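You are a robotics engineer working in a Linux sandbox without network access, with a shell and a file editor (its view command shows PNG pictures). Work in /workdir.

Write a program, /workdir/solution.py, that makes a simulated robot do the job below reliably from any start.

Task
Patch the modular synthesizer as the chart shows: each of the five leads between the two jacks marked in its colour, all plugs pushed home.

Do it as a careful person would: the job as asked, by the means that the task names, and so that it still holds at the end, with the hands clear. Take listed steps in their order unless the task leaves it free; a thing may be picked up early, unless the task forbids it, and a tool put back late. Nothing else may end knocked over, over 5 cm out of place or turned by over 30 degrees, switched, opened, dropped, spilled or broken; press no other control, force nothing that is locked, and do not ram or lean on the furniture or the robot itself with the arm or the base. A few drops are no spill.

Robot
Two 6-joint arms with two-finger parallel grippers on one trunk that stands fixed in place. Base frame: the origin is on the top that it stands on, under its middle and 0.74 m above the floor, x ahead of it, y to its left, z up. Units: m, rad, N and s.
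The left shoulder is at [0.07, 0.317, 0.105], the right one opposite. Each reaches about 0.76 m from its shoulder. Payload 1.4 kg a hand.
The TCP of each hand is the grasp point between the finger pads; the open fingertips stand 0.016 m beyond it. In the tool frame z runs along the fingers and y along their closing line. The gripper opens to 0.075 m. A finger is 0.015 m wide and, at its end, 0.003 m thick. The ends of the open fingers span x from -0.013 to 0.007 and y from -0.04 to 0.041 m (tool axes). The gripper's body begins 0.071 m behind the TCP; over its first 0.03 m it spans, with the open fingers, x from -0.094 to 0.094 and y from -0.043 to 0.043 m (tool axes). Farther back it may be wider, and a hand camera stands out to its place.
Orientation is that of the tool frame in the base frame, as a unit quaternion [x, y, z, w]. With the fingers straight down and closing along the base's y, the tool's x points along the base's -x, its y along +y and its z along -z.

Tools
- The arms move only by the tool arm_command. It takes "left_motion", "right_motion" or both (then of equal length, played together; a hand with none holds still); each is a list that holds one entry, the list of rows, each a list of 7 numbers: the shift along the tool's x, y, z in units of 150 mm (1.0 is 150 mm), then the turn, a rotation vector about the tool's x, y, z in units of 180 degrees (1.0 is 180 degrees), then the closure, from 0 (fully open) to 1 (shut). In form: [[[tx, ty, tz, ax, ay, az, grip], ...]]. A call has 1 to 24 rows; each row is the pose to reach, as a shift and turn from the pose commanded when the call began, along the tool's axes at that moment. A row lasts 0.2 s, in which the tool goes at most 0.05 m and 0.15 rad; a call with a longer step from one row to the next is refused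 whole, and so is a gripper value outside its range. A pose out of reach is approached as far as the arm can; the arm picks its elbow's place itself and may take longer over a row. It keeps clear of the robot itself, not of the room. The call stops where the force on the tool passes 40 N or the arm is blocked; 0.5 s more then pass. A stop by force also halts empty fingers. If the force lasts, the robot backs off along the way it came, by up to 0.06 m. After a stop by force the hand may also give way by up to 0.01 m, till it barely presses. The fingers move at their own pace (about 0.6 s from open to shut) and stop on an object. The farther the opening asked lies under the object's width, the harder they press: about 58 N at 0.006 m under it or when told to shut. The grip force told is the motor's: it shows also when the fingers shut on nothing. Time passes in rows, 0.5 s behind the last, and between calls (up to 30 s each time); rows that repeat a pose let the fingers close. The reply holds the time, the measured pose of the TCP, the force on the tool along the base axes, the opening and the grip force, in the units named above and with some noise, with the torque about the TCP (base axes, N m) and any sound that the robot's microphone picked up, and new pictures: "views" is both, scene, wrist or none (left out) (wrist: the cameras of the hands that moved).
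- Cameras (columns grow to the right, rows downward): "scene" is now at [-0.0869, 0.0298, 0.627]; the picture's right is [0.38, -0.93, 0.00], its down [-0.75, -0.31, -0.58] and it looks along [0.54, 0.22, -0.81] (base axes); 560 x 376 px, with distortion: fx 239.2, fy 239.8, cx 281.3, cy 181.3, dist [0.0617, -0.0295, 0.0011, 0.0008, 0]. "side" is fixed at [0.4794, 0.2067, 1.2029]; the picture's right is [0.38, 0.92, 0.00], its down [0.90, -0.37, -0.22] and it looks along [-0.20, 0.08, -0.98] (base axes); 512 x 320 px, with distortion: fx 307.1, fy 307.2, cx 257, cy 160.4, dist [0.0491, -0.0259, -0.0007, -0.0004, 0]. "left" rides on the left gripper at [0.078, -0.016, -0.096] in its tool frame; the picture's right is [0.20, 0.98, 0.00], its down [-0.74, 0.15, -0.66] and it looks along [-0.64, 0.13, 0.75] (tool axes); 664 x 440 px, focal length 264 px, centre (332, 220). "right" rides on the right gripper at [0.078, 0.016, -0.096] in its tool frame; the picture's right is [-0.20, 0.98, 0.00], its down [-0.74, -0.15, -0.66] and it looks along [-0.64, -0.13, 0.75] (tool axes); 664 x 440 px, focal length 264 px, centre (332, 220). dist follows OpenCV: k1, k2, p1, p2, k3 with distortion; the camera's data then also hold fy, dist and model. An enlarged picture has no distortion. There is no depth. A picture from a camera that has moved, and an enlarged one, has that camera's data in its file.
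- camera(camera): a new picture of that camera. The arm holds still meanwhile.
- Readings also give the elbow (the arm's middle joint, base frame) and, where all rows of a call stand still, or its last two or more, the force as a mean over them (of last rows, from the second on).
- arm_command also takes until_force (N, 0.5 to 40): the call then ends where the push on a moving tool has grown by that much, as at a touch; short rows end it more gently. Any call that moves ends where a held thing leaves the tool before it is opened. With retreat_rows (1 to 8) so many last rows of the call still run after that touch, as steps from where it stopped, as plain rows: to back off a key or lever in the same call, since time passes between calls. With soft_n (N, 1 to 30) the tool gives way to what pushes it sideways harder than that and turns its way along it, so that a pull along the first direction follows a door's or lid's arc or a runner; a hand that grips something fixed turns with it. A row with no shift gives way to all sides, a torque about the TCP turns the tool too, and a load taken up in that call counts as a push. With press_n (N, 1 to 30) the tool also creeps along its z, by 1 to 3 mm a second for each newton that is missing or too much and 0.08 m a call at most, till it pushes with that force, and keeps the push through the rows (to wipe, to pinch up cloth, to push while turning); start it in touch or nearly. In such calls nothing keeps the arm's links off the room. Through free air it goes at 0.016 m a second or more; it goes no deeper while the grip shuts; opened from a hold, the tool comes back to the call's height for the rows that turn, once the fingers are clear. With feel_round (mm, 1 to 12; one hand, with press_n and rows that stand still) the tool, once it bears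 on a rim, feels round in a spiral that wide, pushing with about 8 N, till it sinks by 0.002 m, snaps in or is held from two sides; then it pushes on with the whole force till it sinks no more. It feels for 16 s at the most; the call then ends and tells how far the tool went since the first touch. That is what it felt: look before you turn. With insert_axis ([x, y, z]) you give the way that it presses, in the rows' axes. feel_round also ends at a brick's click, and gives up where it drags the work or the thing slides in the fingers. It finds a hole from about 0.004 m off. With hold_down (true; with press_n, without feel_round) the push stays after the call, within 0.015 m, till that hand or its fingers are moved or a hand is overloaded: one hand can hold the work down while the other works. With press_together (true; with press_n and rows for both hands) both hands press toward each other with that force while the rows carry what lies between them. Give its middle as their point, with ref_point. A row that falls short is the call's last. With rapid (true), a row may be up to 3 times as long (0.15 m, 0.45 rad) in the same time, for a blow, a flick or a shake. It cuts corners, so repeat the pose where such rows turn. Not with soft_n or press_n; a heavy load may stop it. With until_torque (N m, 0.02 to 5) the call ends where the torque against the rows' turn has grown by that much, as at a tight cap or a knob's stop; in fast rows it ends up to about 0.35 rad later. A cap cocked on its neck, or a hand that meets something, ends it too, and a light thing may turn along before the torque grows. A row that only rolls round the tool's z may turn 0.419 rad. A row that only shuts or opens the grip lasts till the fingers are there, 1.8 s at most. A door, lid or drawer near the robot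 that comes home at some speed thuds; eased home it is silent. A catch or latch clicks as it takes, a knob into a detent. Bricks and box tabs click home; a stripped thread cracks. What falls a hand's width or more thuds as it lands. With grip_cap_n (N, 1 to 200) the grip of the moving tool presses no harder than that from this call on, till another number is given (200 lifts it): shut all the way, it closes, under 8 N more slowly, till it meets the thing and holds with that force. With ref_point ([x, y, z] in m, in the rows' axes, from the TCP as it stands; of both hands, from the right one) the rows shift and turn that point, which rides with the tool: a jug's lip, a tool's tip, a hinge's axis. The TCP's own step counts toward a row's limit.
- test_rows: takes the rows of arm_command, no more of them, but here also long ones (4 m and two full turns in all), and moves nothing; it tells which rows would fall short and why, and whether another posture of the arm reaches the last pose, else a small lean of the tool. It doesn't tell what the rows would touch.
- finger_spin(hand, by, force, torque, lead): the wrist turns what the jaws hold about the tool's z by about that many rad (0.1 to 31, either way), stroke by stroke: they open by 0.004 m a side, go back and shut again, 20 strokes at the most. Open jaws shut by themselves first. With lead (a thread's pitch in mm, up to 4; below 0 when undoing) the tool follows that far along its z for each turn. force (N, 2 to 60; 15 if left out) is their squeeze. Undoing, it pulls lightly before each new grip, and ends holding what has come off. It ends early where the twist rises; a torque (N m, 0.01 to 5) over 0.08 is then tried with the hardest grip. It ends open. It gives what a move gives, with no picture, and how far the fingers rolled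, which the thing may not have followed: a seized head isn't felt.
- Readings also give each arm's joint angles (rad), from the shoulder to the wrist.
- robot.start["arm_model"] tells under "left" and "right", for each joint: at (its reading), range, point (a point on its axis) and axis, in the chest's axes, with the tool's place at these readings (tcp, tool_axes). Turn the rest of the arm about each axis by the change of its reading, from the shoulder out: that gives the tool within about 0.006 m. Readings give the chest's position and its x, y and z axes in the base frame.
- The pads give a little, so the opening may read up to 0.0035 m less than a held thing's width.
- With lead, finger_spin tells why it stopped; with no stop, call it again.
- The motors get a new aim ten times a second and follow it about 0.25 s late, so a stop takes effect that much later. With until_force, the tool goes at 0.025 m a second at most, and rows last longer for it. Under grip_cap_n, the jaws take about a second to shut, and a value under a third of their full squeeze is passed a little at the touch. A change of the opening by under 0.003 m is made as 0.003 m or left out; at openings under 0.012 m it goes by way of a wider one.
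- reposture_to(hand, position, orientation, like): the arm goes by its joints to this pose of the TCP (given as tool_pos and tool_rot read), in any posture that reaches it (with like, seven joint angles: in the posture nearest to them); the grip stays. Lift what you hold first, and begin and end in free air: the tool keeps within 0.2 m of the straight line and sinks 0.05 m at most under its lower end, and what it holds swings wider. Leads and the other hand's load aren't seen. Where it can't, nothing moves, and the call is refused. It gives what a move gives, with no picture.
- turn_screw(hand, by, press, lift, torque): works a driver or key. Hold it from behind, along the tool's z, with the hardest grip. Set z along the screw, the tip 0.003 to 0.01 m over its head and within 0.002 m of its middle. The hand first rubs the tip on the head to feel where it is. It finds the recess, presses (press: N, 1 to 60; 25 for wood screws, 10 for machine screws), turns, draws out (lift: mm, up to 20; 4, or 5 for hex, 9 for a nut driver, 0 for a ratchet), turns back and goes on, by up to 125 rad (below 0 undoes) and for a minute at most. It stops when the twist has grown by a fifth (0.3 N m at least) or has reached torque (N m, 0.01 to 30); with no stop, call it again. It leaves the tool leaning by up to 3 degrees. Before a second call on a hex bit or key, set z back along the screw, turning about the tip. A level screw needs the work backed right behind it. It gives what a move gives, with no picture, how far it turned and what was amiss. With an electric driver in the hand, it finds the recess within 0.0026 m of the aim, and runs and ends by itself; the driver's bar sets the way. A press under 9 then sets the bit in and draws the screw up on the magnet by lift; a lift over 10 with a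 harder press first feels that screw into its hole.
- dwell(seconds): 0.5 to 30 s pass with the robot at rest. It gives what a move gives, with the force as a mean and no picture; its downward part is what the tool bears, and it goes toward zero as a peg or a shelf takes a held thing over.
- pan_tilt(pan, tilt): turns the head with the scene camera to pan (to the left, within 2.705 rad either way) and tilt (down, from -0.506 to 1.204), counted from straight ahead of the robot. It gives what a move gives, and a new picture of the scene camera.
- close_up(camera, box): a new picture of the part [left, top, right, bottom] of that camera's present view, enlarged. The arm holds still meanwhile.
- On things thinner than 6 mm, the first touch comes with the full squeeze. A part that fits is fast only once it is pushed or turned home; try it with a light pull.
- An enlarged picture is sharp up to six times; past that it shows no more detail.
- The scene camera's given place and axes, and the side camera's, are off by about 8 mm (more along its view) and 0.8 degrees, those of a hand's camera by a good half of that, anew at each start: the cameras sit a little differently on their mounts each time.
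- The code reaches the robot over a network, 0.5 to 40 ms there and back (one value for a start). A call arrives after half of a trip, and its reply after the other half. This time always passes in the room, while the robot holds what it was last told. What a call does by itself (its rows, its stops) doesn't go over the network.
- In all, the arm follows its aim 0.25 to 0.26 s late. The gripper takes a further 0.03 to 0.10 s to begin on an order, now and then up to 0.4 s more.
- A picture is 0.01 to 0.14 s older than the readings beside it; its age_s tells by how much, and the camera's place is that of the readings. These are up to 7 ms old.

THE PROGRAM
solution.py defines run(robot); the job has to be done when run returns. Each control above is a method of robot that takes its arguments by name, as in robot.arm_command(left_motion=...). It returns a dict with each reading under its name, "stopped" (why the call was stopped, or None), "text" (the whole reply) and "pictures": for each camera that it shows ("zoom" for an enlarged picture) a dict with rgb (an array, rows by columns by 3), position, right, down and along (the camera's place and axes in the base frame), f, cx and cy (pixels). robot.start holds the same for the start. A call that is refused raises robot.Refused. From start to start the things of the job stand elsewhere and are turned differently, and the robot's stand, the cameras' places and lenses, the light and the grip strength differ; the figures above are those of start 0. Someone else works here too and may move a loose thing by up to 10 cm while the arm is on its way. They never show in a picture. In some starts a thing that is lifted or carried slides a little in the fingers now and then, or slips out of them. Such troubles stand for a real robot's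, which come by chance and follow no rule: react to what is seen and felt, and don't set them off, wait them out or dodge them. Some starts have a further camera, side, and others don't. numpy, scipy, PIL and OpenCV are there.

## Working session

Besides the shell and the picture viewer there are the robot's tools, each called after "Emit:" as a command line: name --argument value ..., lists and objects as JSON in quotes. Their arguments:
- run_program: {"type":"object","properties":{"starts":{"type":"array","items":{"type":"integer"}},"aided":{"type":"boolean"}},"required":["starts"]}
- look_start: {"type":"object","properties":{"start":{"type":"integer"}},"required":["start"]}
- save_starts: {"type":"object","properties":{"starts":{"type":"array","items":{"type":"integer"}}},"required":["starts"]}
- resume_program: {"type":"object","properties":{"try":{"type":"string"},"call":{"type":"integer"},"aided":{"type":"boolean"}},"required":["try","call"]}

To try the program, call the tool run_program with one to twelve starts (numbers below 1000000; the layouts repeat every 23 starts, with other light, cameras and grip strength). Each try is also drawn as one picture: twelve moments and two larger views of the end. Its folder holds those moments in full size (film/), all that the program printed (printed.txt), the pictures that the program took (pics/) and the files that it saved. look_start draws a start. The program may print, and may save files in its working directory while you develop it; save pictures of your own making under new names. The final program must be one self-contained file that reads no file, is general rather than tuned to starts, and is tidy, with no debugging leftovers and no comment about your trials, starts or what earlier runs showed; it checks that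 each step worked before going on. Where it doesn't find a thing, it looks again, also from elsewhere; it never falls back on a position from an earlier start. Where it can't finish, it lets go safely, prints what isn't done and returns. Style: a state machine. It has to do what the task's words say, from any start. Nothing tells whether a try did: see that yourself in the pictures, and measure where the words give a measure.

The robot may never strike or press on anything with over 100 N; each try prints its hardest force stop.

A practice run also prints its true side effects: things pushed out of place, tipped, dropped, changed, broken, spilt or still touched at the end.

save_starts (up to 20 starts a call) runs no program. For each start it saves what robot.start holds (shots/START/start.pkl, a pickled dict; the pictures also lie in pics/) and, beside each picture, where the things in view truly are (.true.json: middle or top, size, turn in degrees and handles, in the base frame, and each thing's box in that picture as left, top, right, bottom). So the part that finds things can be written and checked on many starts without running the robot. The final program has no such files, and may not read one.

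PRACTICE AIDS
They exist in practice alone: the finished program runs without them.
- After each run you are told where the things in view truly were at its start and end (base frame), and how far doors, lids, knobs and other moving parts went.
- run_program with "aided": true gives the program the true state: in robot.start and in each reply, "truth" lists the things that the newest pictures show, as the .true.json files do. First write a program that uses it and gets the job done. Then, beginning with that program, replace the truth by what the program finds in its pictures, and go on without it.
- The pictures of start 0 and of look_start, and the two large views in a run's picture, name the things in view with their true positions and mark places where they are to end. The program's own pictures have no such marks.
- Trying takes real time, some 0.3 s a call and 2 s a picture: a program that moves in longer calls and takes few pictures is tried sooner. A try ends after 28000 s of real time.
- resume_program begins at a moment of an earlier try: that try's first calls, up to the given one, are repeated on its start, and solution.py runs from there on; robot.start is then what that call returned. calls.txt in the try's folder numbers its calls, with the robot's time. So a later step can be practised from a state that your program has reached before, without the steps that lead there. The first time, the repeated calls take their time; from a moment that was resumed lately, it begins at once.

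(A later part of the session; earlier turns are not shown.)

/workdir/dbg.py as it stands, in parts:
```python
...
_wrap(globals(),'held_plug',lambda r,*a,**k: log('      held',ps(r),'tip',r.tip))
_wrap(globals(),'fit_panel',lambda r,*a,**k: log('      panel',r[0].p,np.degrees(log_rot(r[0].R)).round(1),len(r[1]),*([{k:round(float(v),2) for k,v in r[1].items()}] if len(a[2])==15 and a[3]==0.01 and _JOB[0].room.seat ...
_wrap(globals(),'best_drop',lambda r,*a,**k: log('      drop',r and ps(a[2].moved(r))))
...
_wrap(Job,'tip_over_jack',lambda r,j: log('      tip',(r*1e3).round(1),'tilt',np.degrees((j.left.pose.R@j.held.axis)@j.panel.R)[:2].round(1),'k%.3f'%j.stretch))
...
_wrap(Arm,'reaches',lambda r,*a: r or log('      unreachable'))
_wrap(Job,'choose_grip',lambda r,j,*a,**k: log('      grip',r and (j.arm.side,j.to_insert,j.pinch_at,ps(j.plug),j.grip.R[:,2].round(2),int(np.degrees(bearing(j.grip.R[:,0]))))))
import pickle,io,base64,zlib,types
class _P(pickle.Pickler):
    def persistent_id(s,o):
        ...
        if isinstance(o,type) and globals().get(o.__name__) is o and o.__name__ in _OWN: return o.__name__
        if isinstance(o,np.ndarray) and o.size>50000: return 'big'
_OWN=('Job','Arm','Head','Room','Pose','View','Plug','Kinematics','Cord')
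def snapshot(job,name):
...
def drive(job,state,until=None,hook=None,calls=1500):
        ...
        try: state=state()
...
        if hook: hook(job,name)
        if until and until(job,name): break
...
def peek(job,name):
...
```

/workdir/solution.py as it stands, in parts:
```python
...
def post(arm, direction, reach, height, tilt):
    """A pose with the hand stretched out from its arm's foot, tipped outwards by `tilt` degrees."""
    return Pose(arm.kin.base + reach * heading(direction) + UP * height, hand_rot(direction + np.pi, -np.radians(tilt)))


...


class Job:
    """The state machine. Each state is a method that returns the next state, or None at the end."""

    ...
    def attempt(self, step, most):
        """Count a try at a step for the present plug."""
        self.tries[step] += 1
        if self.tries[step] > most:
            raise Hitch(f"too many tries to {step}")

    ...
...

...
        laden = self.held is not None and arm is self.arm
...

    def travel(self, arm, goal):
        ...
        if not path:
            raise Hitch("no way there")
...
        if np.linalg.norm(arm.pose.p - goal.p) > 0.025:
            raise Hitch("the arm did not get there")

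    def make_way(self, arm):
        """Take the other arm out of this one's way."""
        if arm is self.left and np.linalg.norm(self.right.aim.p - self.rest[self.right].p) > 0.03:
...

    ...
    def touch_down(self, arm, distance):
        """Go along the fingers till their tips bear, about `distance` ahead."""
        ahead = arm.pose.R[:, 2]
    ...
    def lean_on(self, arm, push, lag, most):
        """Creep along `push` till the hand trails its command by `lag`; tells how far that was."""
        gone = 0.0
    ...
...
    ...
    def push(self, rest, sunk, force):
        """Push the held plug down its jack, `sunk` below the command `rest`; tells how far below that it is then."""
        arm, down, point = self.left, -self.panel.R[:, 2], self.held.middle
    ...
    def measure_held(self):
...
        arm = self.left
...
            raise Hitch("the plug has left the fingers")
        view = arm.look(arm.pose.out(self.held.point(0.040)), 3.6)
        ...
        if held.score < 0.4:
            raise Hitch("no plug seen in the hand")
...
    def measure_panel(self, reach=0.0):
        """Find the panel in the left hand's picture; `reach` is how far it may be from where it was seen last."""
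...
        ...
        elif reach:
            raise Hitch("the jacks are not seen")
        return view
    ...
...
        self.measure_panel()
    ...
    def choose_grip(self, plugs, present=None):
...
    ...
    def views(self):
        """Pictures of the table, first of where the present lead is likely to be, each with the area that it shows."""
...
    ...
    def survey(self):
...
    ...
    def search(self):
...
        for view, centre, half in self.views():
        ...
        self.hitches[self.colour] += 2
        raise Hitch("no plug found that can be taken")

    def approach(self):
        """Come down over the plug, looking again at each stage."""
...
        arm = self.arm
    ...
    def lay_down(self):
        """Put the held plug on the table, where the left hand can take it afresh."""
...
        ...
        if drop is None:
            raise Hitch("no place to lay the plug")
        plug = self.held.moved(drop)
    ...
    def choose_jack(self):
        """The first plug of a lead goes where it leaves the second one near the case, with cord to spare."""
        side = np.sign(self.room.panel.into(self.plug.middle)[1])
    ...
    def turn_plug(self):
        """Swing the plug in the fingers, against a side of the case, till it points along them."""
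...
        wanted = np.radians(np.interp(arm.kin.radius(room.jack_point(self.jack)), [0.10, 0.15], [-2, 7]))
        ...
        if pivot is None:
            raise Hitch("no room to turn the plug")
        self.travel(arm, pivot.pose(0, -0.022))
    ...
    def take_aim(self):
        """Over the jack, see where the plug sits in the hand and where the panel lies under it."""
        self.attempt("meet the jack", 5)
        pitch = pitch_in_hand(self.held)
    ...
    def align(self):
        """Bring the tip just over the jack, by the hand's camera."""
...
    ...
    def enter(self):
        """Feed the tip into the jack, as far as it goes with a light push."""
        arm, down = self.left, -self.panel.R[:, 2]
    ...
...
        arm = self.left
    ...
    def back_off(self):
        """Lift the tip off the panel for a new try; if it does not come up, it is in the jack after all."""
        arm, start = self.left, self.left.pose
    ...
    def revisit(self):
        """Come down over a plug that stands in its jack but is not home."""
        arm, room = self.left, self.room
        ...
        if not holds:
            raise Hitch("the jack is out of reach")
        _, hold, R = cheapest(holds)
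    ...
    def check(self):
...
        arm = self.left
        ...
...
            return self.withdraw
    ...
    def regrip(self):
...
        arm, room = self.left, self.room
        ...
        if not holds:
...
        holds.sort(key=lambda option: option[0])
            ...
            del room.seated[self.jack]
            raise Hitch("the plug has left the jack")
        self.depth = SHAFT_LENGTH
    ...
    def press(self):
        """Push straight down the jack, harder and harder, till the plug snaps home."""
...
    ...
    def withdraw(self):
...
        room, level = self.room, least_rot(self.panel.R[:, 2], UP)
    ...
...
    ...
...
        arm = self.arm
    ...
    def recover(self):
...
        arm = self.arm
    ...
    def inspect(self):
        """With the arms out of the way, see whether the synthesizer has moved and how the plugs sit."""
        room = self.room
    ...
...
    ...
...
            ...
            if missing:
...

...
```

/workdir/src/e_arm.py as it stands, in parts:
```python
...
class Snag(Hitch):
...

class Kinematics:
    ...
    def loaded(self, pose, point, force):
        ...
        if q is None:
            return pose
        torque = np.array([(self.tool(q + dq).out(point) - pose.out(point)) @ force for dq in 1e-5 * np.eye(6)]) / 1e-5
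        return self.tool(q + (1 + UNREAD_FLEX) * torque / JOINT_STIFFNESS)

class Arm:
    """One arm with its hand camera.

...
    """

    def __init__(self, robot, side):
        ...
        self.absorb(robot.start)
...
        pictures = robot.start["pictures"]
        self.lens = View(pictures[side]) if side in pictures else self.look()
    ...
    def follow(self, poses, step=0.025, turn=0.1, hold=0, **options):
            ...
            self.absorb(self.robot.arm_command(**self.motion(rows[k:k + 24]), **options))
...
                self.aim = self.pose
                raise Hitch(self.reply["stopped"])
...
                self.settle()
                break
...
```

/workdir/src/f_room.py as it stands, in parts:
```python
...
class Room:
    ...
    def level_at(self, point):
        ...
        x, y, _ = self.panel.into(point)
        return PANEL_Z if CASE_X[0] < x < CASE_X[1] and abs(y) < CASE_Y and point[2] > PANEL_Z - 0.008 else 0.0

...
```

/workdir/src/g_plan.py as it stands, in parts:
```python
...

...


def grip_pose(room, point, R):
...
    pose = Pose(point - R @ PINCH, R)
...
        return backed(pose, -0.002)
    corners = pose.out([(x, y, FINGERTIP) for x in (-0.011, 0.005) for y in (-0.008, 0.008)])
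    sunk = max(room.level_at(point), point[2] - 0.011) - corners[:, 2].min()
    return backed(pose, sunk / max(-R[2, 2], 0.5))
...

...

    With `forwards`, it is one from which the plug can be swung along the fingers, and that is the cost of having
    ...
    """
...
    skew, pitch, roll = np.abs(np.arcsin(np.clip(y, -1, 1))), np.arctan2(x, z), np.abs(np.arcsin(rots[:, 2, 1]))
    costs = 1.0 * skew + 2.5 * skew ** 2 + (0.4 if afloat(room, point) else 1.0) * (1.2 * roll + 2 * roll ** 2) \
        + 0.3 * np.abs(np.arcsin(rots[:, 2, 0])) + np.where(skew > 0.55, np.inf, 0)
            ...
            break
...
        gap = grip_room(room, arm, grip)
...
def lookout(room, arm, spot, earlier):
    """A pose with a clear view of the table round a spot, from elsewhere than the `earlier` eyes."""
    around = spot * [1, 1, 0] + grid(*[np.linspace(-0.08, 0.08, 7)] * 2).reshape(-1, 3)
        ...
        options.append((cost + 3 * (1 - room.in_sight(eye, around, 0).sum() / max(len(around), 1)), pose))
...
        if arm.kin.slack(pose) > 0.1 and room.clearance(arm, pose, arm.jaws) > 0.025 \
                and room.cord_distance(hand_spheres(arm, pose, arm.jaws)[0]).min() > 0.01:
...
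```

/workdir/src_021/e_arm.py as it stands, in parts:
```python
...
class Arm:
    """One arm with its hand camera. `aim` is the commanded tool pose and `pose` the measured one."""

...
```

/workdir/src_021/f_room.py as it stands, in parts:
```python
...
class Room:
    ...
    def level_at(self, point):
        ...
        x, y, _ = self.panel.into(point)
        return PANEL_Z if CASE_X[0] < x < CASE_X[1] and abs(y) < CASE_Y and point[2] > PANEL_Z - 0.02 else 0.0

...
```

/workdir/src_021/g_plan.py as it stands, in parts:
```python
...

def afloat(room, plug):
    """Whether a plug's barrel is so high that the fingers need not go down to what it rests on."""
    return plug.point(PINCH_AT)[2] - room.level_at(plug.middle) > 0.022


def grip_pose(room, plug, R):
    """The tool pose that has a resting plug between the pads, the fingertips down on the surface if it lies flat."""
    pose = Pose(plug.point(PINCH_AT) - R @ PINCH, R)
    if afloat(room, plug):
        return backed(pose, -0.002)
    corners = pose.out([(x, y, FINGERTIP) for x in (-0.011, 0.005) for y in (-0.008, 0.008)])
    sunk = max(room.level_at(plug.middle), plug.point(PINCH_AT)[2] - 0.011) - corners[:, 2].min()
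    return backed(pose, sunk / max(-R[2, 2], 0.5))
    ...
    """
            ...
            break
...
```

```bash
cd /workdir && cat > src/h_job.py <<'EOF'


# ------------------------------------------------------------------ the job

ORDER = ["yellow", "purple", "green", "blue", "red"]
HOME_RISE, SNAG_LAG, STUCK_LAG, CLEAR_HEIGHT = 0.0017, 0.012, 0.013, 0.21
MOST_STEPS, MOST_HITCHES, MOST_SETBACKS = 1500, 12, 40
# Places round the synthesizer to look at, in the panel's frame.
SPOTS = [(0.14, 0.34), (0.06, 0.23), (0.06, -0.23), (0.12, -0.40), (0.2, 0.48), (-0.1, 0.28), (-0.1, -0.28)]
# Ways out from under a cord: a move towards the camera's side (m), a lean that way and a turn (degrees).
SHEDS = [(0.10, 25, 0), (-0.10, -35, 0), (0.03, 10, 70), (0.03, 10, -70), (-0.06, -35, 50), (-0.06, -35, -50)]


def post(arm, direction, reach, height, tilt):
    """A pose with the hand stretched out from its arm's foot, tipped outwards by `tilt` degrees."""
    return Pose(arm.kin.base + reach * heading(direction) + UP * height, hand_rot(direction + np.pi, -np.radians(tilt)))


def plumb_line(arm, heights):
    """The poses within reach at these heights over the arm's aim."""
    return [pose for pose in (arm.kin.eased(arm.aim.shifted(UP * height)) for height in heights) if pose]


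class Job:
    """The state machine. Each state is a method that returns the next state, or None at the end."""

    def __init__(self, robot):
        self.robot, self.head = robot, Head(robot)
        self.left, self.right = Arm(robot, "left"), Arm(robot, "right")
        self.room = Room([self.left, self.right])
        self.rest = {self.left: post(self.left, 1.52, 0.36, 0.18, 17), self.right: post(self.right, -0.26, 0.22, 0.22, 20)}
        self.marked, self.whereabouts, self.home = {}, {}, set()
        self.hitches, self.tries, self.setbacks, self.snags = Counter(), Counter(), 0, 0
        self.clutter, self.eyes = np.zeros((0, 3)), []
        self.arm, self.to_insert, self.pinch_at = self.left, False, PINCH_AT
        self.colour = self.jack = self.plug = self.grip = self.held = self.cord = None
        self.panel = self.head_panel = self.stance = None
        self.depth, self.stretch = 0.0, 1.0
        self.sighted, self.in_doubt, self.inspected = False, False, True

    # -- helpers

    def attempt(self, step, most):
        """Count a try at a step for the present plug."""
        self.tries[step] += 1
        if self.tries[step] > most:
            raise Hitch(f"too many tries to {step}")

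    def holding(self):
        thinnest = 0.0100 if self.pinch_at == PINCH_AT else 0.0006
        return self.arm.jaws == 0 and thinnest < self.arm.opening < 0.0165

    def seated_ends(self):
        return [jack for jack in self.marked[self.colour] if jack in self.room.seated]

    def cord_in_front(self):
        """Whether the cord has to lie on the camera's side; behind the fingers, one that runs sideways jams the swing."""
        return bool(self.seated_ends() or self.tries["jammed"])

    def proceed(self, arm, path):
        """Follow a path in stretches, the shortest among the cords; back off where something holds the hand back."""
        laden = self.held is not None and arm is self.arm
        path, k = [arm.aim] + path, 1
        while k < len(path):
            free = takewhile(lambda pose: not self.room.may_hook(arm, pose), path[k - 1:k + (3 if laden else 8)])
            end = k + max(len(list(free)) - 1, 1)
            arm.follow(path[k:end], step=0.045, turn=0.145)
            if np.linalg.norm(arm.pose.p - arm.aim.p) > SNAG_LAG:
                arm.follow(path[max(k - 3, 0):end][::-1], step=0.045, turn=0.145)
                if np.linalg.norm(arm.pose.p - arm.aim.p) > SNAG_LAG:
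                    arm.settle()
                raise Snag(arm)
            if laden:
                self.cord = self.cord.moved(arm.aim)
            k = end

    def travel(self, arm, goal):
        laden = self.held is not None and arm is self.arm
        path = goal and self.room.route(arm, goal, *((self.held, self.cord) if laden else ()))[0]
        if not path:
            raise Hitch("no way there")
        self.proceed(arm, path)
        if np.linalg.norm(arm.pose.p - goal.p) > 0.025:
            raise Hitch("the arm did not get there")

    def make_way(self, arm):
        """Take the other arm out of this one's way."""
        if arm is self.left and np.linalg.norm(self.right.aim.p - self.rest[self.right].p) > 0.03:
            self.travel(self.right, self.rest[self.right])
        if arm is self.right and (self.left.aim.p[1] < 0.25 or self.left.aim.p[2] < 0.15):
            self.travel(self.left, post(self.left, 0.3, 0.24, 0.27, 30))

    def go_to_rest(self):
        for arm in (self.right, self.left):
            self.travel(arm, self.rest[arm])

    def touch_down(self, arm, distance):
        """Go along the fingers till their tips bear, about `distance` ahead."""
        ahead = arm.pose.R[:, 2]
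        arm.shift(ahead * (distance + 0.004), step=0.008)
        for _ in range(4):
            if arm.lag(ahead) > 0.0045:
                break
            arm.shift(ahead * 0.003)
        preload = 0.0025 + (WORK_OPENING / 2 - BARREL_RADIUS) * abs(arm.pose.R[2, 1])
        arm.shift(ahead * (preload - arm.lag(ahead)))

    def lean_on(self, arm, push, lag, most):
        """Creep along `push` till the hand trails its command by `lag`; tells how far that was."""
        gone = 0.0
        while arm.lag(push) < lag and gone < most:
            step = float(np.clip(lag + 0.001 - arm.lag(push), 0.003, 0.007))
            arm.shift(push * step, step=0.005)
            gone += step
        return gone

    def swing(self, pivot, wanted):
        """Push the lightly held plug through its swing, as far as it goes with ease."""
        arm, beyond = self.left, 0.002
        arm.go(pivot.pose(0, beyond), step=0.008)
        if pivot.slant > 1.05:
            beyond += self.lean_on(arm, pivot.push, 0.007, 0.02) - 0.003
        for shares in ((0.1, 0.2, 0.3), (0.4, 0.5), (0.6, 0.7), (0.8, 0.9), (1.0,)):
            if arm.lag(pivot.push) > STUCK_LAG:
                return
            arm.follow([pivot.pose(share, beyond) for share in shares], step=0.007, turn=0.06)
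        for _ in range(3):
            self.held = plug_in_hand(self.colour, wanted + 0.1 * pivot.sign, pivot.pinch, pivot.length)
            self.measure_held()
            short = pivot.sign * (pitch_in_hand(self.held) - wanted)
            if short < 0.06 or arm.lag(pivot.push) > STUCK_LAG + 0.004 * (short < 0.3):
                return
            arm.shift(pivot.push * min(short * pivot.length, 0.012), step=0.005)

    def push(self, rest, sunk, force):
        """Push the held plug down its jack, `sunk` below the command `rest`; tells how far below that it is then."""
        arm, down, point = self.left, -self.panel.R[:, 2], self.held.middle
        arm.go(arm.kin.loaded(rest.shifted(down * sunk), point, force * down), step=0.004, turn=0.04)
        return (arm.pose.out(point) - rest.out(point)) @ down - UNREAD_FLEX * arm.lag(down, point)

    def measure_held(self):
        """See how the plug sits in the hand. `stretch` corrects its distance from the camera, where one picture tells least."""
        arm = self.left
        if not self.holding():
            raise Hitch("the plug has left the fingers")
        view = arm.look(arm.pose.out(self.held.point(0.040)), 3.6)
        view.pose = arm.mount
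        held = held_plug(view, self.held)
        if held.score < 0.4:
            raise Hitch("no plug seen in the hand")
        self.held = Plug(self.colour, held.middle + (self.stretch - 1) * (held.tip - arm.mount.p), held.axis, held.score)

    def measure_panel(self, reach=0.0):
        """Find the panel in the left hand's picture; `reach` is how far it may be from where it was seen last."""
        view, jacks = self.left.look(), self.room.free_jacks()
        guess = search_panel(view, self.panel, jacks, reach, 0.15) if reach else self.panel
        panel, seen = fit_panel(view, guess, jacks, 0.1 if reach else 0.02)
        if seen:
            self.panel = panel
        elif reach:
            raise Hitch("the jacks are not seen")
        return view

    def tip_over_jack(self):
        return self.panel.into(self.left.pose.out(self.held.tip)) - jack_place(self.jack)

    def has_entered(self):
        """Look whether the held plug's tip is down in its jack, and note it if so."""
        self.measure_panel()
        *aside, height = self.tip_over_jack()
        if height < -0.0055 and np.hypot(*aside) < 0.008:
            self.room.seated[self.jack], self.depth = self.colour, -height
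        return self.jack in self.room.seated

    def choose_grip(self, plugs, present=None):
        """Choose a plug, a hand and a grip, to put it in or else to move it; tells whether there is any."""
        best, detour = (np.inf,), 1.0 + self.tries["move the plug"]
        ways = [(self.left, 3.0 * self.cord_in_front(), PINCH_AT, 0.0)]
        ways += [(arm, None, at, detour + 1.2 * (at == CORD_AT)) for at in (PINCH_AT, CORD_AT) for arm in self.room.arms]
        for (arm, forwards, at, extra), plug in product(ways, plugs):
            cost = extra + 2 * (1 - plug.score) + 0.3 * (present is not None and (arm, at) != (self.arm, self.pinch_at))
            cost += 0.4 * self.tries[arm.side, at]
            effort, grip = best_grip(self.room, arm, plug.point(at), plug.axis, forwards,
                                     present if arm is self.arm else None, best[0] - cost)
            if grip:
                best = (cost + effort, plug, arm, forwards is not None, at, grip)
        if len(best) > 1:
            self.plug, self.arm, self.to_insert, self.pinch_at, self.grip = best[1:]
            self.whereabouts[self.colour] = self.plug.middle
        return len(best) > 1

    def views(self):
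        """Pictures of the table, first of where the present lead is likely to be, each with the area that it shows."""
        room, likely = self.room, self.whereabouts.get(self.colour)
        right_side = room.panel.out([0.06, -0.33, -PANEL_Z])
        if likely is None or room.panel.into(likely)[1] < -CASE_Y:
            self.make_way(self.left)
            yield self.head.look(right_side, 0.26), right_side, 0.32
        spots = [room.panel.out([x, y, -PANEL_Z]) for x, y in SPOTS]
        if likely is not None:
            spots = [likely, likely] + sorted(spots, key=lambda spot: np.linalg.norm(spot - likely))
        for spot in spots:
            arm = self.left if self.left.kin.radius(spot) < self.right.kin.radius(spot) + 0.1 else self.right
            self.make_way(arm)
            pose = lookout(room, arm, spot, self.eyes)
            if pose:
                self.travel(arm, pose)
                self.eyes.append(pose.out(arm.mount.p))
                yield arm.look(spot, 1.1), spot, 0.2
        self.go_to_rest()
        for centre, radius in ((room.panel.p, 0.2), (right_side, 0.3)):
            yield self.head.look(centre, radius), centre, radius + 0.05

    # -- states

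    def survey(self):
        """Find the synthesizer and read the chart; if that fails, with the left arm elsewhere and in a wider view."""
        self.go_to_rest()
        for aside, radius in ((0.0, 0.26), (0.0, 0.36), (0.13, 0.3), (-0.13, 0.3)):
            view, guess = self.head.look([0.28, 0.26 + aside, 0.09], radius), Pose([0.21, 0.26 + aside, PANEL_Z], np.eye(3))
            panel, seen = fit_panel(view, search_panel(view, guess, JACKS, 0.13, 0.25), JACKS, 0.01)
            reading = read_chart(view, panel) if len(seen) >= 13 else None
            if reading:
                lift = UP * (PANEL_Z - panel.p[2])
                self.head_panel, self.room.panel = panel, Pose(panel.p + lift, exp_rot(UP * bearing(panel.R[:, 0])))
                self.room.chart, self.marked = reading[0].shifted(lift), reading[1]
                return self.choose_lead
            self.travel(self.left, post(self.left, 1.75, 0.42, 0.14, 20))
        return self.finish

    def choose_lead(self):
        if not self.marked:
            return self.survey
        self.tries.clear()
        leads = [colour for colour in ORDER
                 if self.hitches[colour] < MOST_HITCHES and not self.home.issuperset(self.marked[colour])]
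        if self.in_doubt or not leads and not self.inspected:
            return self.inspect
        if not leads:
            return self.finish
        self.colour, self.inspected = min(leads, key=lambda colour: self.hitches[colour] // 5), False
        self.jack = next((jack for jack in self.seated_ends() if jack not in self.home), None)
        return self.revisit if self.jack else self.search

    def search(self):
        self.attempt("find the plug", 6)
        for view, centre, half in self.views():
            if self.choose_grip(self.room.loose_plugs(view, self.colour, centre, half)[:2]):
                self.clutter = self.room.clutter(view, self.colour)
                return self.approach
        self.hitches[self.colour] += 2
        raise Hitch("no plug found that can be taken")

    def approach(self):
        """Come down over the plug, looking again at each stage."""
        self.attempt("reach the plug", 10)
        arm = self.arm
        self.make_way(arm)
        arm.jaws = WORK_OPENING
        self.travel(arm, hover_pose(arm, self.grip))
        for zoom, half, within in ((1.5, 0.09, 0.13), (2.0, 0.04, 0.02)):
            before, place = self.grip, self.plug.middle
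            plugs = self.room.loose_plugs(arm.look(place, zoom), self.colour, place, half, self.plug)
            found = self.choose_grip([plug for plug in plugs if np.linalg.norm(plug.middle - place) < within][:2], before.R)
            if not found or self.arm is not arm or turn_between(before.R, self.grip.R) > 0.6 \
                    or np.linalg.norm(before.p - self.grip.p) > 0.06:
                arm.go(hover_pose(arm, before))
                return self.approach if found else self.search
            arm.go(backed(self.grip, LOW))
        arm.go(arm.corrected(backed(self.grip, LOW)))
        return self.take

    def take(self):
        arm, self.snags = self.arm, 0
        if afloat(self.room, self.plug.point(self.pinch_at)):
            arm.shift(LOW * arm.pose.R[:, 2], step=0.008)
        else:
            self.touch_down(arm, LOW)
        arm.set_jaws(0.0, hold=2, grip_cap_n=200)
        if not self.holding():
            self.tries[arm.side, self.pinch_at] += 1
            arm.set_jaws(WORK_OPENING)
            arm.follow([backed(self.grip, LOW), hover_pose(arm, self.grip)])
            return self.approach
        self.held = plug_in_hand(self.colour, pitch_in_hand(self.plug.moved(self.grip.inverse())), PINCH, self.pinch_at)
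        seated = self.seated_ends()
        end = self.room.jack_point(seated[0], PLUG_LENGTH - SHAFT_LENGTH) if seated else self.plug.point(0.15)
        self.cord = Cord(arm.kin, arm.aim, end, bool(seated), wrap(bearing(-self.plug.axis) - bearing(end - arm.aim.p)))
        self.proceed(arm, [backed(self.grip, LOW), hover_pose(arm, self.grip)])
        if not self.holding():
            raise Hitch("the plug has left the fingers")
        return self.choose_jack if self.to_insert else self.lay_down

    def lay_down(self):
        """Put the held plug on the table, where the left hand can take it afresh."""
        self.attempt("move the plug", 4)
        arm = self.arm
        drop = best_drop(self.room, arm, self.held, self.cord, self.clutter, self.cord_in_front())
        if drop is None:
            raise Hitch("no place to lay the plug")
        plug = self.held.moved(drop)
        self.travel(arm, hover_pose(arm, drop))
        self.whereabouts[self.colour] = plug.middle
        arm.follow([backed(drop, LOW), drop], step=0.012)
        arm.set_jaws(WORK_OPENING)
        self.held = None
        arm.follow([backed(drop, LOW), hover_pose(arm, drop)])
        if self.in_doubt:
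            return self.lift_clear
        self.make_way(self.left)
        plug = Plug(self.colour, plug.middle * [1, 1, 0] + UP * BARREL_RADIUS, heading(bearing(plug.axis)), 1.0)
        return self.approach if self.choose_grip([plug]) else self.search

    def choose_jack(self):
        """The first plug of a lead goes where it leaves the second one near the case, with cord to spare."""
        side = np.sign(self.room.panel.into(self.plug.middle)[1])
        free = [jack for jack in self.marked[self.colour] if jack not in self.room.seated]
        self.jack = min(free, key=lambda jack: abs(CASE_Y - side * jack_place(jack)[1] - 0.11))
        self.measure_held()
        return self.turn_plug

    def turn_plug(self):
        """Swing the plug in the fingers, against a side of the case, till it points along them."""
        arm, room, swings = self.left, self.room, self.tries["turn the plug"]
        wanted = np.radians(np.interp(arm.kin.radius(room.jack_point(self.jack)), [0.10, 0.15], [-2, 7]))
        if -0.25 < pitch_in_hand(self.held) < 0.5:
            ideal = plug_in_hand(self.colour, wanted, pinch_on(self.held), np.linalg.norm(self.held.tip - pinch_on(self.held)))
            (least, _), (cost, self.stance) = (best_stance(room, arm, held, self.cord, self.jack) for held in (ideal, self.held))
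            if cost < least + 0.3 * max(swings, 1):
                return self.carry
        if swings > self.tries["jammed"] and pitch_in_hand(self.held) > 0.4:
            self.tries["jammed"] = swings
            return self.lay_down
        self.attempt("turn the plug", 5)
        pivot = best_pivot(room, arm, self.held, self.cord, wanted)
        if pivot is None:
            raise Hitch("no room to turn the plug")
        self.travel(arm, pivot.pose(0, -0.022))
        arm.set_jaws(0.0, grip_cap_n=2)
        self.swing(pivot, wanted)
        arm.set_jaws(0.0, hold=1, grip_cap_n=200)
        arm.shift(-pivot.push * (arm.lag(pivot.push) + 0.025), step=0.015)
        self.held = plug_in_hand(self.colour, wanted + 0.1 * pivot.sign, pivot.pinch, pivot.length)
        self.measure_held()
        return self.turn_plug

    def carry(self):
        arm, room = self.left, self.room
        self.panel, height = room.panel, 0.06 if room.seated else 0.035
        self.travel(arm, arm.kin.eased(upright_pose(room.panel, self.held, self.stance, self.jack, height), 0.03))
        arm.go(entry_pose(arm, room.panel, self.held, self.stance, self.jack, 0.02)[0], step=0.015)
        return self.take_aim

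    def take_aim(self):
        """Over the jack, see where the plug sits in the hand and where the panel lies under it."""
        self.attempt("meet the jack", 5)
        pitch = pitch_in_hand(self.held)
        self.measure_held()
        if abs(pitch_in_hand(self.held) - pitch) > 0.14:
            self.proceed(self.left, plumb_line(self.left, (0.02, 0.04)))
            return self.turn_plug
        self.measure_panel(0.025)
        return self.align

    def align(self):
        """Bring the tip just over the jack, by the hand's camera."""
        arm, arm.snapped = self.left, False
        for height in (0.012, 0.008) + (0.0055,) * 5:
            arm.go(arm.corrected(entry_pose(arm, self.panel, self.held, self.stance, self.jack, height)[0]))
            touching = arm.lag(-UP) > 0.007
            if height < 0.006 or touching:
                self.measure_panel()
                miss = np.hypot(*self.tip_over_jack()[:2])
                if miss < 0.0008 or touching:
                    break
        return self.enter if miss < 0.0025 else self.back_off

    def enter(self):
        """Feed the tip into the jack, as far as it goes with a light push."""
        arm, down = self.left, -self.panel.R[:, 2]
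        arm.go(arm.corrected(entry_pose(arm, self.panel, self.held, self.stance, self.jack, -ENTRY_DEPTH)[0]), step=0.003)
        rest = arm.aim.shifted(-down * arm.lag(down, self.held.middle))
        if self.tip_over_jack()[2] < -0.003:
            self.push(rest, self.push(rest, 0.002, ENTRY_FORCE), 1.0)
        else:
            arm.go(rest, step=0.004)
        if self.has_entered():
            return self.check
        height, eye = self.tip_over_jack()[2], self.panel.into(arm.pose.out(arm.mount.p))[2]
        if abs(height) < 0.0055 and self.held.score > 0.8:
            self.stretch = float(np.clip(self.stretch * eye / (eye - height), 0.98, 1.02))
        return self.feel

    def feel(self):
        """Let the tip, which bears on the jack's rim, feel round for the hole."""
        arm = self.left
        with suppress(Hitch):
            arm.go(arm.aim, hold=2, press_n=ENTRY_FORCE, feel_round=4 + self.tries["meet the jack"],
                   insert_axis=[float(v) for v in -self.panel.R[:, 2] @ arm.aim.R])
        arm.settle()
        return self.check if self.has_entered() else self.back_off

    def back_off(self):
        """Lift the tip off the panel for a new try; if it does not come up, it is in the jack after all."""
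        arm, start = self.left, self.left.pose
        arm.go(start.shifted(0.006 * self.panel.R[:, 2]), step=0.004)
        if arm.lag(UP) > 0.0045 and np.hypot(*self.tip_over_jack()[:2]) < 0.005:
            arm.go(start)
            self.room.seated[self.jack], self.depth = self.colour, 0.009
            return self.check
        arm.follow([start.shifted(0.012 * self.panel.R[:, 2]),
                    entry_pose(arm, self.panel, self.held, self.stance, self.jack, 0.02)[0]], step=0.008)
        return self.take_aim

    def revisit(self):
        """Come down over a plug that stands in its jack but is not home."""
        arm, room = self.left, self.room
        self.arm, self.pinch_at, self.panel, self.depth, arm.snapped = arm, PINCH_AT, room.panel, ENTRY_DEPTH, False
        facings = arm.kin.outward(room.jack_point(self.jack)) + np.radians(np.arange(75, 286, 15))
        holds = press_holds(room, arm, room.panel, plug_in_hand(self.colour, 0.0), facings, self.jack)
        if not holds:
            raise Hitch("the jack is out of reach")
        _, hold, R = cheapest(holds)
        self.make_way(arm)
        arm.jaws = REGRIP_OPENING
        self.travel(arm, arm.kin.eased(upright_pose(room.panel, hold, R, self.jack, 0.06), 0.03))
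        arm.go(entry_pose(arm, room.panel, hold, R, self.jack, 0.03)[0], step=0.015)
        self.measure_panel(0.025)
        arm.go(arm.corrected(entry_pose(arm, self.panel, hold, R, self.jack, 0.0)[0]), step=0.008)
        self.held = hold
        return self.check

    def check(self):
        """Open the fingers, so that the plug stands free in its jack, and see whether it is home."""
        arm = self.left
        arm.set_jaws(REGRIP_OPENING + 0.002)
        plug = standing_plug(self.measure_panel(), self.colour, self.panel, self.jack)
        self.sighted = plug.score > 0.4
        if self.sighted:
            self.depth = min(SHAFT_LENGTH - plug.rise, SHAFT_LENGTH)
        if arm.snapped and not (self.sighted and plug.rise > 2 * HOME_RISE) \
                or self.sighted and plug.rise < HOME_RISE and self.tries["press the plug home"]:
            return self.withdraw
        return self.regrip

    def regrip(self):
        """Take the standing plug anew, so that the fingers do not jam it in the jack."""
        arm, room = self.left, self.room
        self.attempt("press the plug home", 5)
        facings = bearing(arm.pose.R[:, 0]) + np.radians(np.arange(-24, 25, 8))
        holds = [(cost + turn_between(R, arm.pose.R), hold, R)
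                 for cost, hold, R in press_holds(room, arm, self.panel, self.held, facings, self.jack)]
        if not holds:
            raise Hitch("no room to press the plug")
        holds.sort(key=lambda option: option[0])
        for _, hold, R in holds[:12] + holds[:1]:
            if arm.reaches([pressing_pose(arm, self.panel, hold, R, self.jack, SHAFT_LENGTH, FULL_FORCE)]):
                break
        self.held = hold
        target = upright_pose(self.panel, hold, R, self.jack, -self.depth)
        arm.go(arm.corrected(target), step=0.006, turn=0.06)
        arm.go(arm.corrected(target))
        arm.set_jaws(0.0, hold=2)
        if self.holding():
            return self.press
        if self.depth == SHAFT_LENGTH and not self.sighted:
            del room.seated[self.jack]
            raise Hitch("the plug has left the jack")
        self.depth = SHAFT_LENGTH
        return self.check

    def press(self):
        """Push straight down the jack, harder and harder, till the plug snaps home."""
        arm, arm.snapped = self.left, False
        rest, sunk, force, most = arm.aim, 0.0, ENTRY_FORCE, min(FULL_FORCE + 3 * self.tries["press the plug home"], 38)
        for _ in range(14):
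            before, done = sunk, arm.snapped
            sunk = self.push(rest, sunk + 0.002, force)
            if done or force >= most and sunk - before < 0.001 or self.depth + sunk > SHAFT_LENGTH + 0.008:
                break
            force = max(force, 18.0) if arm.snapped else min(force + 5.0 * (sunk - before < 0.003), most)
        self.depth = min(self.depth + self.push(rest, sunk, 2.0), SHAFT_LENGTH)
        return self.check

    def withdraw(self):
        """Note the plug as home, and where the panel lies as the left arm reckons it."""
        room, level = self.room, least_rot(self.panel.R[:, 2], UP)
        place = self.left.pose.p + level @ (self.panel.p - self.left.pose.p)
        shift = (place - room.panel.p) * [1, 1, 0] / (1 + len(room.seated)) * 1.5
        room.panel, room.chart = room.panel.shifted(shift), room.chart.shifted(shift)
        self.home.add(self.jack)
        self.held, self.setbacks, self.eyes = None, 0, []
        side = np.sign(room.panel.into(self.whereabouts.get(self.colour, room.panel.p))[1])
        self.whereabouts[self.colour] = room.panel.out([0.07, side * (CASE_Y + 0.07), -PANEL_Z])
        return self.lift_clear

    def lift_clear(self):
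        """Raise the empty hand over the cords."""
        self.proceed(self.arm, plumb_line(self.arm, np.arange(0.02, CLEAR_HEIGHT + 0.01 - self.arm.aim.p[2], 0.02)))
        return self.choose_lead

    def shed(self):
        """Slip the hand out from under a cord that lies over it: sink, tip and move aside."""
        arm = self.arm
        ahead, lean, turn = SHEDS[self.snags % len(SHEDS)]
        self.snags += 1
        start, facing = arm.kin.eased(arm.aim, 0.0) or arm.pose, bearing(arm.aim.R[:, 0])
        for share in (1.0, 0.7, 0.4):
            place = (start.p + share * ahead * heading(facing)) * [1, 1, 0] + 0.145 * UP
            goal = arm.kin.eased(Pose(place, hand_rot(facing + share * np.radians(turn), share * np.radians(lean))))
            if goal and self.room.clearance(arm, goal, arm.jaws) > 0.005:
                self.proceed(arm, arm.kin.sweep([start, goal]))
                break
        return self.lift_clear

    def recover(self):
        """After a hitch: lay a held plug on the table or, failing that, on what is below it; open the fingers."""
        arm = self.arm
        if self.held is not None and self.holding() and self.jack not in self.room.seated:
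            self.tries["recover"] += 1
            if self.tries["recover"] == 1:
                self.tries["move the plug"] = 0
                arm.set_jaws(0.0, grip_cap_n=200)
                self.proceed(arm, plumb_line(arm, (0.015, 0.03)))
                return self.lay_down
            if self.tries["recover"] == 2:
                self.proceed(arm, list(takewhile(lambda pose: self.room.clearance(arm, pose, 0.014, self.held) > 0.002,
                                                 plumb_line(arm, -np.arange(0.01, 0.3, 0.01)))))
        if self.held is not None:
            self.whereabouts[self.colour], self.held = arm.pose.p * [1, 1, 0], None
        arm.set_jaws(WORK_OPENING, grip_cap_n=200)
        return self.lift_clear

    def inspect(self):
        """With the arms out of the way, see whether the synthesizer has moved and how the plugs sit."""
        room = self.room
        self.go_to_rest()
        self.in_doubt, self.inspected = False, True
        view = self.head.look(room.panel.p + 0.02 * UP, 0.18)
        panel, rings = fit_panel(view, search_panel(view, self.head_panel, room.free_jacks(), 0.1, 0.2), JACKS, 0.01)
        if len(rings.keys() & room.free_jacks()) < 0.6 * len(room.free_jacks()):
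            return self.choose_lead
        shift, turn = (panel.p - self.head_panel.p) * [1, 1, 0], bearing(self.head_panel.R.T @ panel.R[:, 0])
        if np.linalg.norm(shift) > 0.007 or abs(turn) > 0.04:
            self.head_panel, room.panel = panel, Pose(room.panel.p + shift, exp_rot(UP * turn) @ room.panel.R)
        for colour, jack in ((colour, jack) for colour in ORDER for jack in self.marked[colour]):
            plug, bare = standing_plug(view, colour, panel, jack), rings.get(jack, 0) > 0.85
            if bare and plug.score < 0.4:
                room.seated.pop(jack, None)
                self.home.discard(jack)
            elif plug.score > 0.6 and not bare:
                room.seated[jack] = colour
                if plug.rise > 2 * HOME_RISE:
                    self.home.discard(jack)
        return self.choose_lead

    def finish(self):
        self.go_to_rest()
        return None

    def after(self, trouble):
        """The state that follows a hitch."""
        self.setbacks, self.in_doubt = self.setbacks + 1, bool(self.marked)
        if self.setbacks > MOST_SETBACKS and self.held is None:
            return None
        if isinstance(trouble, Snag) and self.held is None:
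            self.arm = trouble.args[0]
            if self.room.seated and self.arm is self.left:
                return self.shed
        self.hitches[self.colour] += 1
        return self.recover

    def report(self):
        if not self.marked:
            print("Not done: the synthesizer or its chart was not found, so no lead is patched.")
        for colour, jacks in self.marked.items():
            missing = sum(jack not in self.home for jack in jacks)
            if missing:
                print(f"Not done: {missing} of the {colour} lead's two plugs not home.")


def run(robot):
    job = Job(robot)
    state, steps = job.survey, 0
    while state is not None:
        steps += 1
        if steps == MOST_STEPS:
            job.hitches.update(dict.fromkeys(ORDER, MOST_HITCHES))
        try:
            state = state()
        except (Hitch, robot.Refused) as trouble:
            state = job.after(trouble)
    job.report()
EOF
python3 - <<'EOF'
def sub(path,old,new,count=1):
    s=open(path).read(); assert s.count(old)>=1,(path,old[:60]); assert count!=1 or s.count(old)==1,(path,'multi',old[:60]); open(path,'w').write(s.replace(old,new))
P='src/g_plan.py'
sub(P,'''def afloat(room, plug):
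    """Whether a plug's barrel is so high that the fingers need not go down to what it rests on."""
    return plug.point(PINCH_AT)[2] - room.level_at(plug.middle) > 0.022


def grip_pose(room, plug, R):
    """The tool pose that has a resting plug between the pads, the fingertips down on the surface if it lies flat."""
    pose = Pose(plug.point(PINCH_AT) - R @ PINCH, R)
    if afloat(room, plug):
''','''def afloat(room, point):
    """Whether a point of a lead is so high that the fingers need not go down to what is under it."""
    return point[2] - room.level_at(point) > 0.022


def grip_pose(room, point, R):
    """The tool pose that has a point of a lead between the pads, the fingertips down on the surface if it lies low."""
    pose = Pose(point - R @ PINCH, R)
    if afloat(room, point):
''')
sub(P,"max(room.level_at(plug.middle), plug.point(PINCH_AT)[2] - 0.011)","max(room.level_at(point), point[2] - 0.011)")
sub(P,'''def best_grip(room, arm, plug, forwards=None, present=None, limit=np.inf):
    """The cost and tool pose of the best grip on a resting plug, if there is one that costs less than `limit`.
''','''def best_grip(room, arm, point, axis, forwards=None, present=None, limit=np.inf):
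    """The cost and tool pose of the best grip at a point of a plug's axis, if there is one that costs less than `limit`.
''')
sub(P,'''    rots = exp_rot(UP * bearing(plug.axis)) @ GRIP_ROTS
    x, y, z = (plug.axis @ rots).T
''','''    rots = exp_rot(UP * bearing(axis)) @ GRIP_ROTS
    x, y, z = (axis @ rots).T
''')
sub(P,"(0.4 if afloat(room, plug) else 1.0)","(0.4 if afloat(room, point) else 1.0)")
sub(P,"grip = grip_pose(room, plug, rots[k])","grip = grip_pose(room, point, rots[k])")
sub(P,'''"""The cost and pose for a clear view''','''"""A pose with a clear view''')
sub(P,'''    for cost, pose in sorted(options, key=lambda option: option[0]):
        if arm.kin.slack(pose) > 0.1''','''    for _, pose in sorted(options, key=lambda option: option[0]):
        if arm.kin.slack(pose) > 0.1''')
sub(P,'''            return cost, pose
    return np.inf, None
''','''            return pose
    return None
''')
sub('src/f_room.py',"point[2] > PANEL_Z - 0.02 else","point[2] > PANEL_Z - 0.008 else")
P='src/e_arm.py'
sub(P,'''        self.aim, self.jaws, self.report = self.pose, FULL_OPENING, ""
''','''        self.aim, self.jaws, self.snapped = self.pose, FULL_OPENING, False
''')
sub(P,'''            self.aim, self.report = rows[k:k + 24][-1], self.reply["text"]
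            if "commanded pose is now the measured" in self.report:
                self.aim = self.pose
                raise Hitch(self.reply["stopped"])
            if "out of reach" in self.report:
''','''            self.aim, text = rows[k:k + 24][-1], self.reply["text"]
            self.snapped |= "snap" in text
            if "commanded pose is now the measured" in text:
                self.aim = self.pose
                raise Hitch(self.reply["stopped"])
            if "out of reach" in text:
''')
sub(P,'''    """One arm with its hand camera. `aim` is the commanded tool pose and `pose` the measured one."""''','''    """One arm with its hand camera.

    `aim` is the commanded tool pose and `pose` the measured one; `snapped` is set when a plug is heard to snap home.
    """''')
sub(P,'''    """Something holds a hand back."""''','''    """Something holds back the hand of the arm that is given."""''')
P='dbg.py'
sub(P,'''        except Hitch as e:
            log('HITCH',e); print('HITCH',_N[0],name,job.colour,str(e)[:60])
            if not hasattr(job,'recover'): return
            state=job.recover
''','''        except (Hitch,job.robot.Refused) as e:
            t='SNAG' if isinstance(e,Snag) else str(e).replace('stopped in ','').replace('(left hand)','')
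            log('HITCH',t); state=job.after(e)
''')
sub(P,"""    print('seated',len(job.room.seated),'home',len(job.home),'t',job.robot.time,'calls',_N[0])
""","""    print('seated',len(job.room.seated),'home',len(job.home),'hitches',sum(job.hitches.values()))
""")
sub(P,"""_wrap(Arm,'reaches'""","""_wrap(Arm,'settle',lambda r,a: log('      settle'))
_wrap(globals(),'lookout',lambda r,*a: log('      lookout',a[2].round(2),r and r.p.round(2)))
_wrap(Arm,'reaches'""")
sub(P,"(j.arm.side,j.to_insert,ps(j.plug)","(j.arm.side,j.to_insert,j.pinch_at,ps(j.plug)")
sub(P,"""np.degrees(log_rot(r[0].R)).round(1),len(r[1])))""","""np.degrees(log_rot(r[0].R)).round(1),len(r[1]),*([{k:round(float(v),2) for k,v in r[1].items()}] if len(a[2])==15 and a[3]==0.01 and _JOB[0].room.seated else [])))""")
sub(P,"""        if isinstance(o,np.ndarray) and o.size>50000: return 'big'
""","""        if isinstance(o,np.ndarray) and o.size>50000: return 'big'
""")
EOF
cat > exp/full.py <<'EOF'
def run(robot):
    job=Job(Spy(robot)); drive(job,job.survey,hook=peek,until=lambda j,n: sum(j.hitches.values())>=10 or j.setbacks>10,calls=2200)
EOF
sed -i "s/    if name=='withdraw':/    if name=='lift_clear':/" dbg.py
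./build.sh full && python3 -m pyflakes solution.py 2>/dev/null | head; python3 -c "import pyflakes" 
```

```text
Traceback (most recent call last):
  File "<string>", line 1, in <module>
    import pyflakes
ModuleNotFoundError: No module named 'pyflakes'
```

```bash
cd /workdir; ls; wc -l src/*.py
```

```text
__pycache__
build.sh
dbg.py
dev.py
exp
kin.py
lg.sh
lib0.py
mont.py
pic.py
pics
piv.py
prs.py
res.sh
runs
seg.sh
shots
solution.py
src
src_021
src_old
st.sh
start0
t1.py
t10.py
t11.py
t12.py
t13.py
t2.py
t3.py
t4.py
t5.py
t6.py
t7.py
t8.py
t9.py
tl.sh
util.py
v
  125 src/a_geom.py
  122 src/b_panel.py
  312 src/c_plug.py
   41 src/d_chart.py
  234 src/e_arm.py
  196 src/f_room.py
  246 src/g_plan.py
  593 src/h_job.py
 1869 total
```

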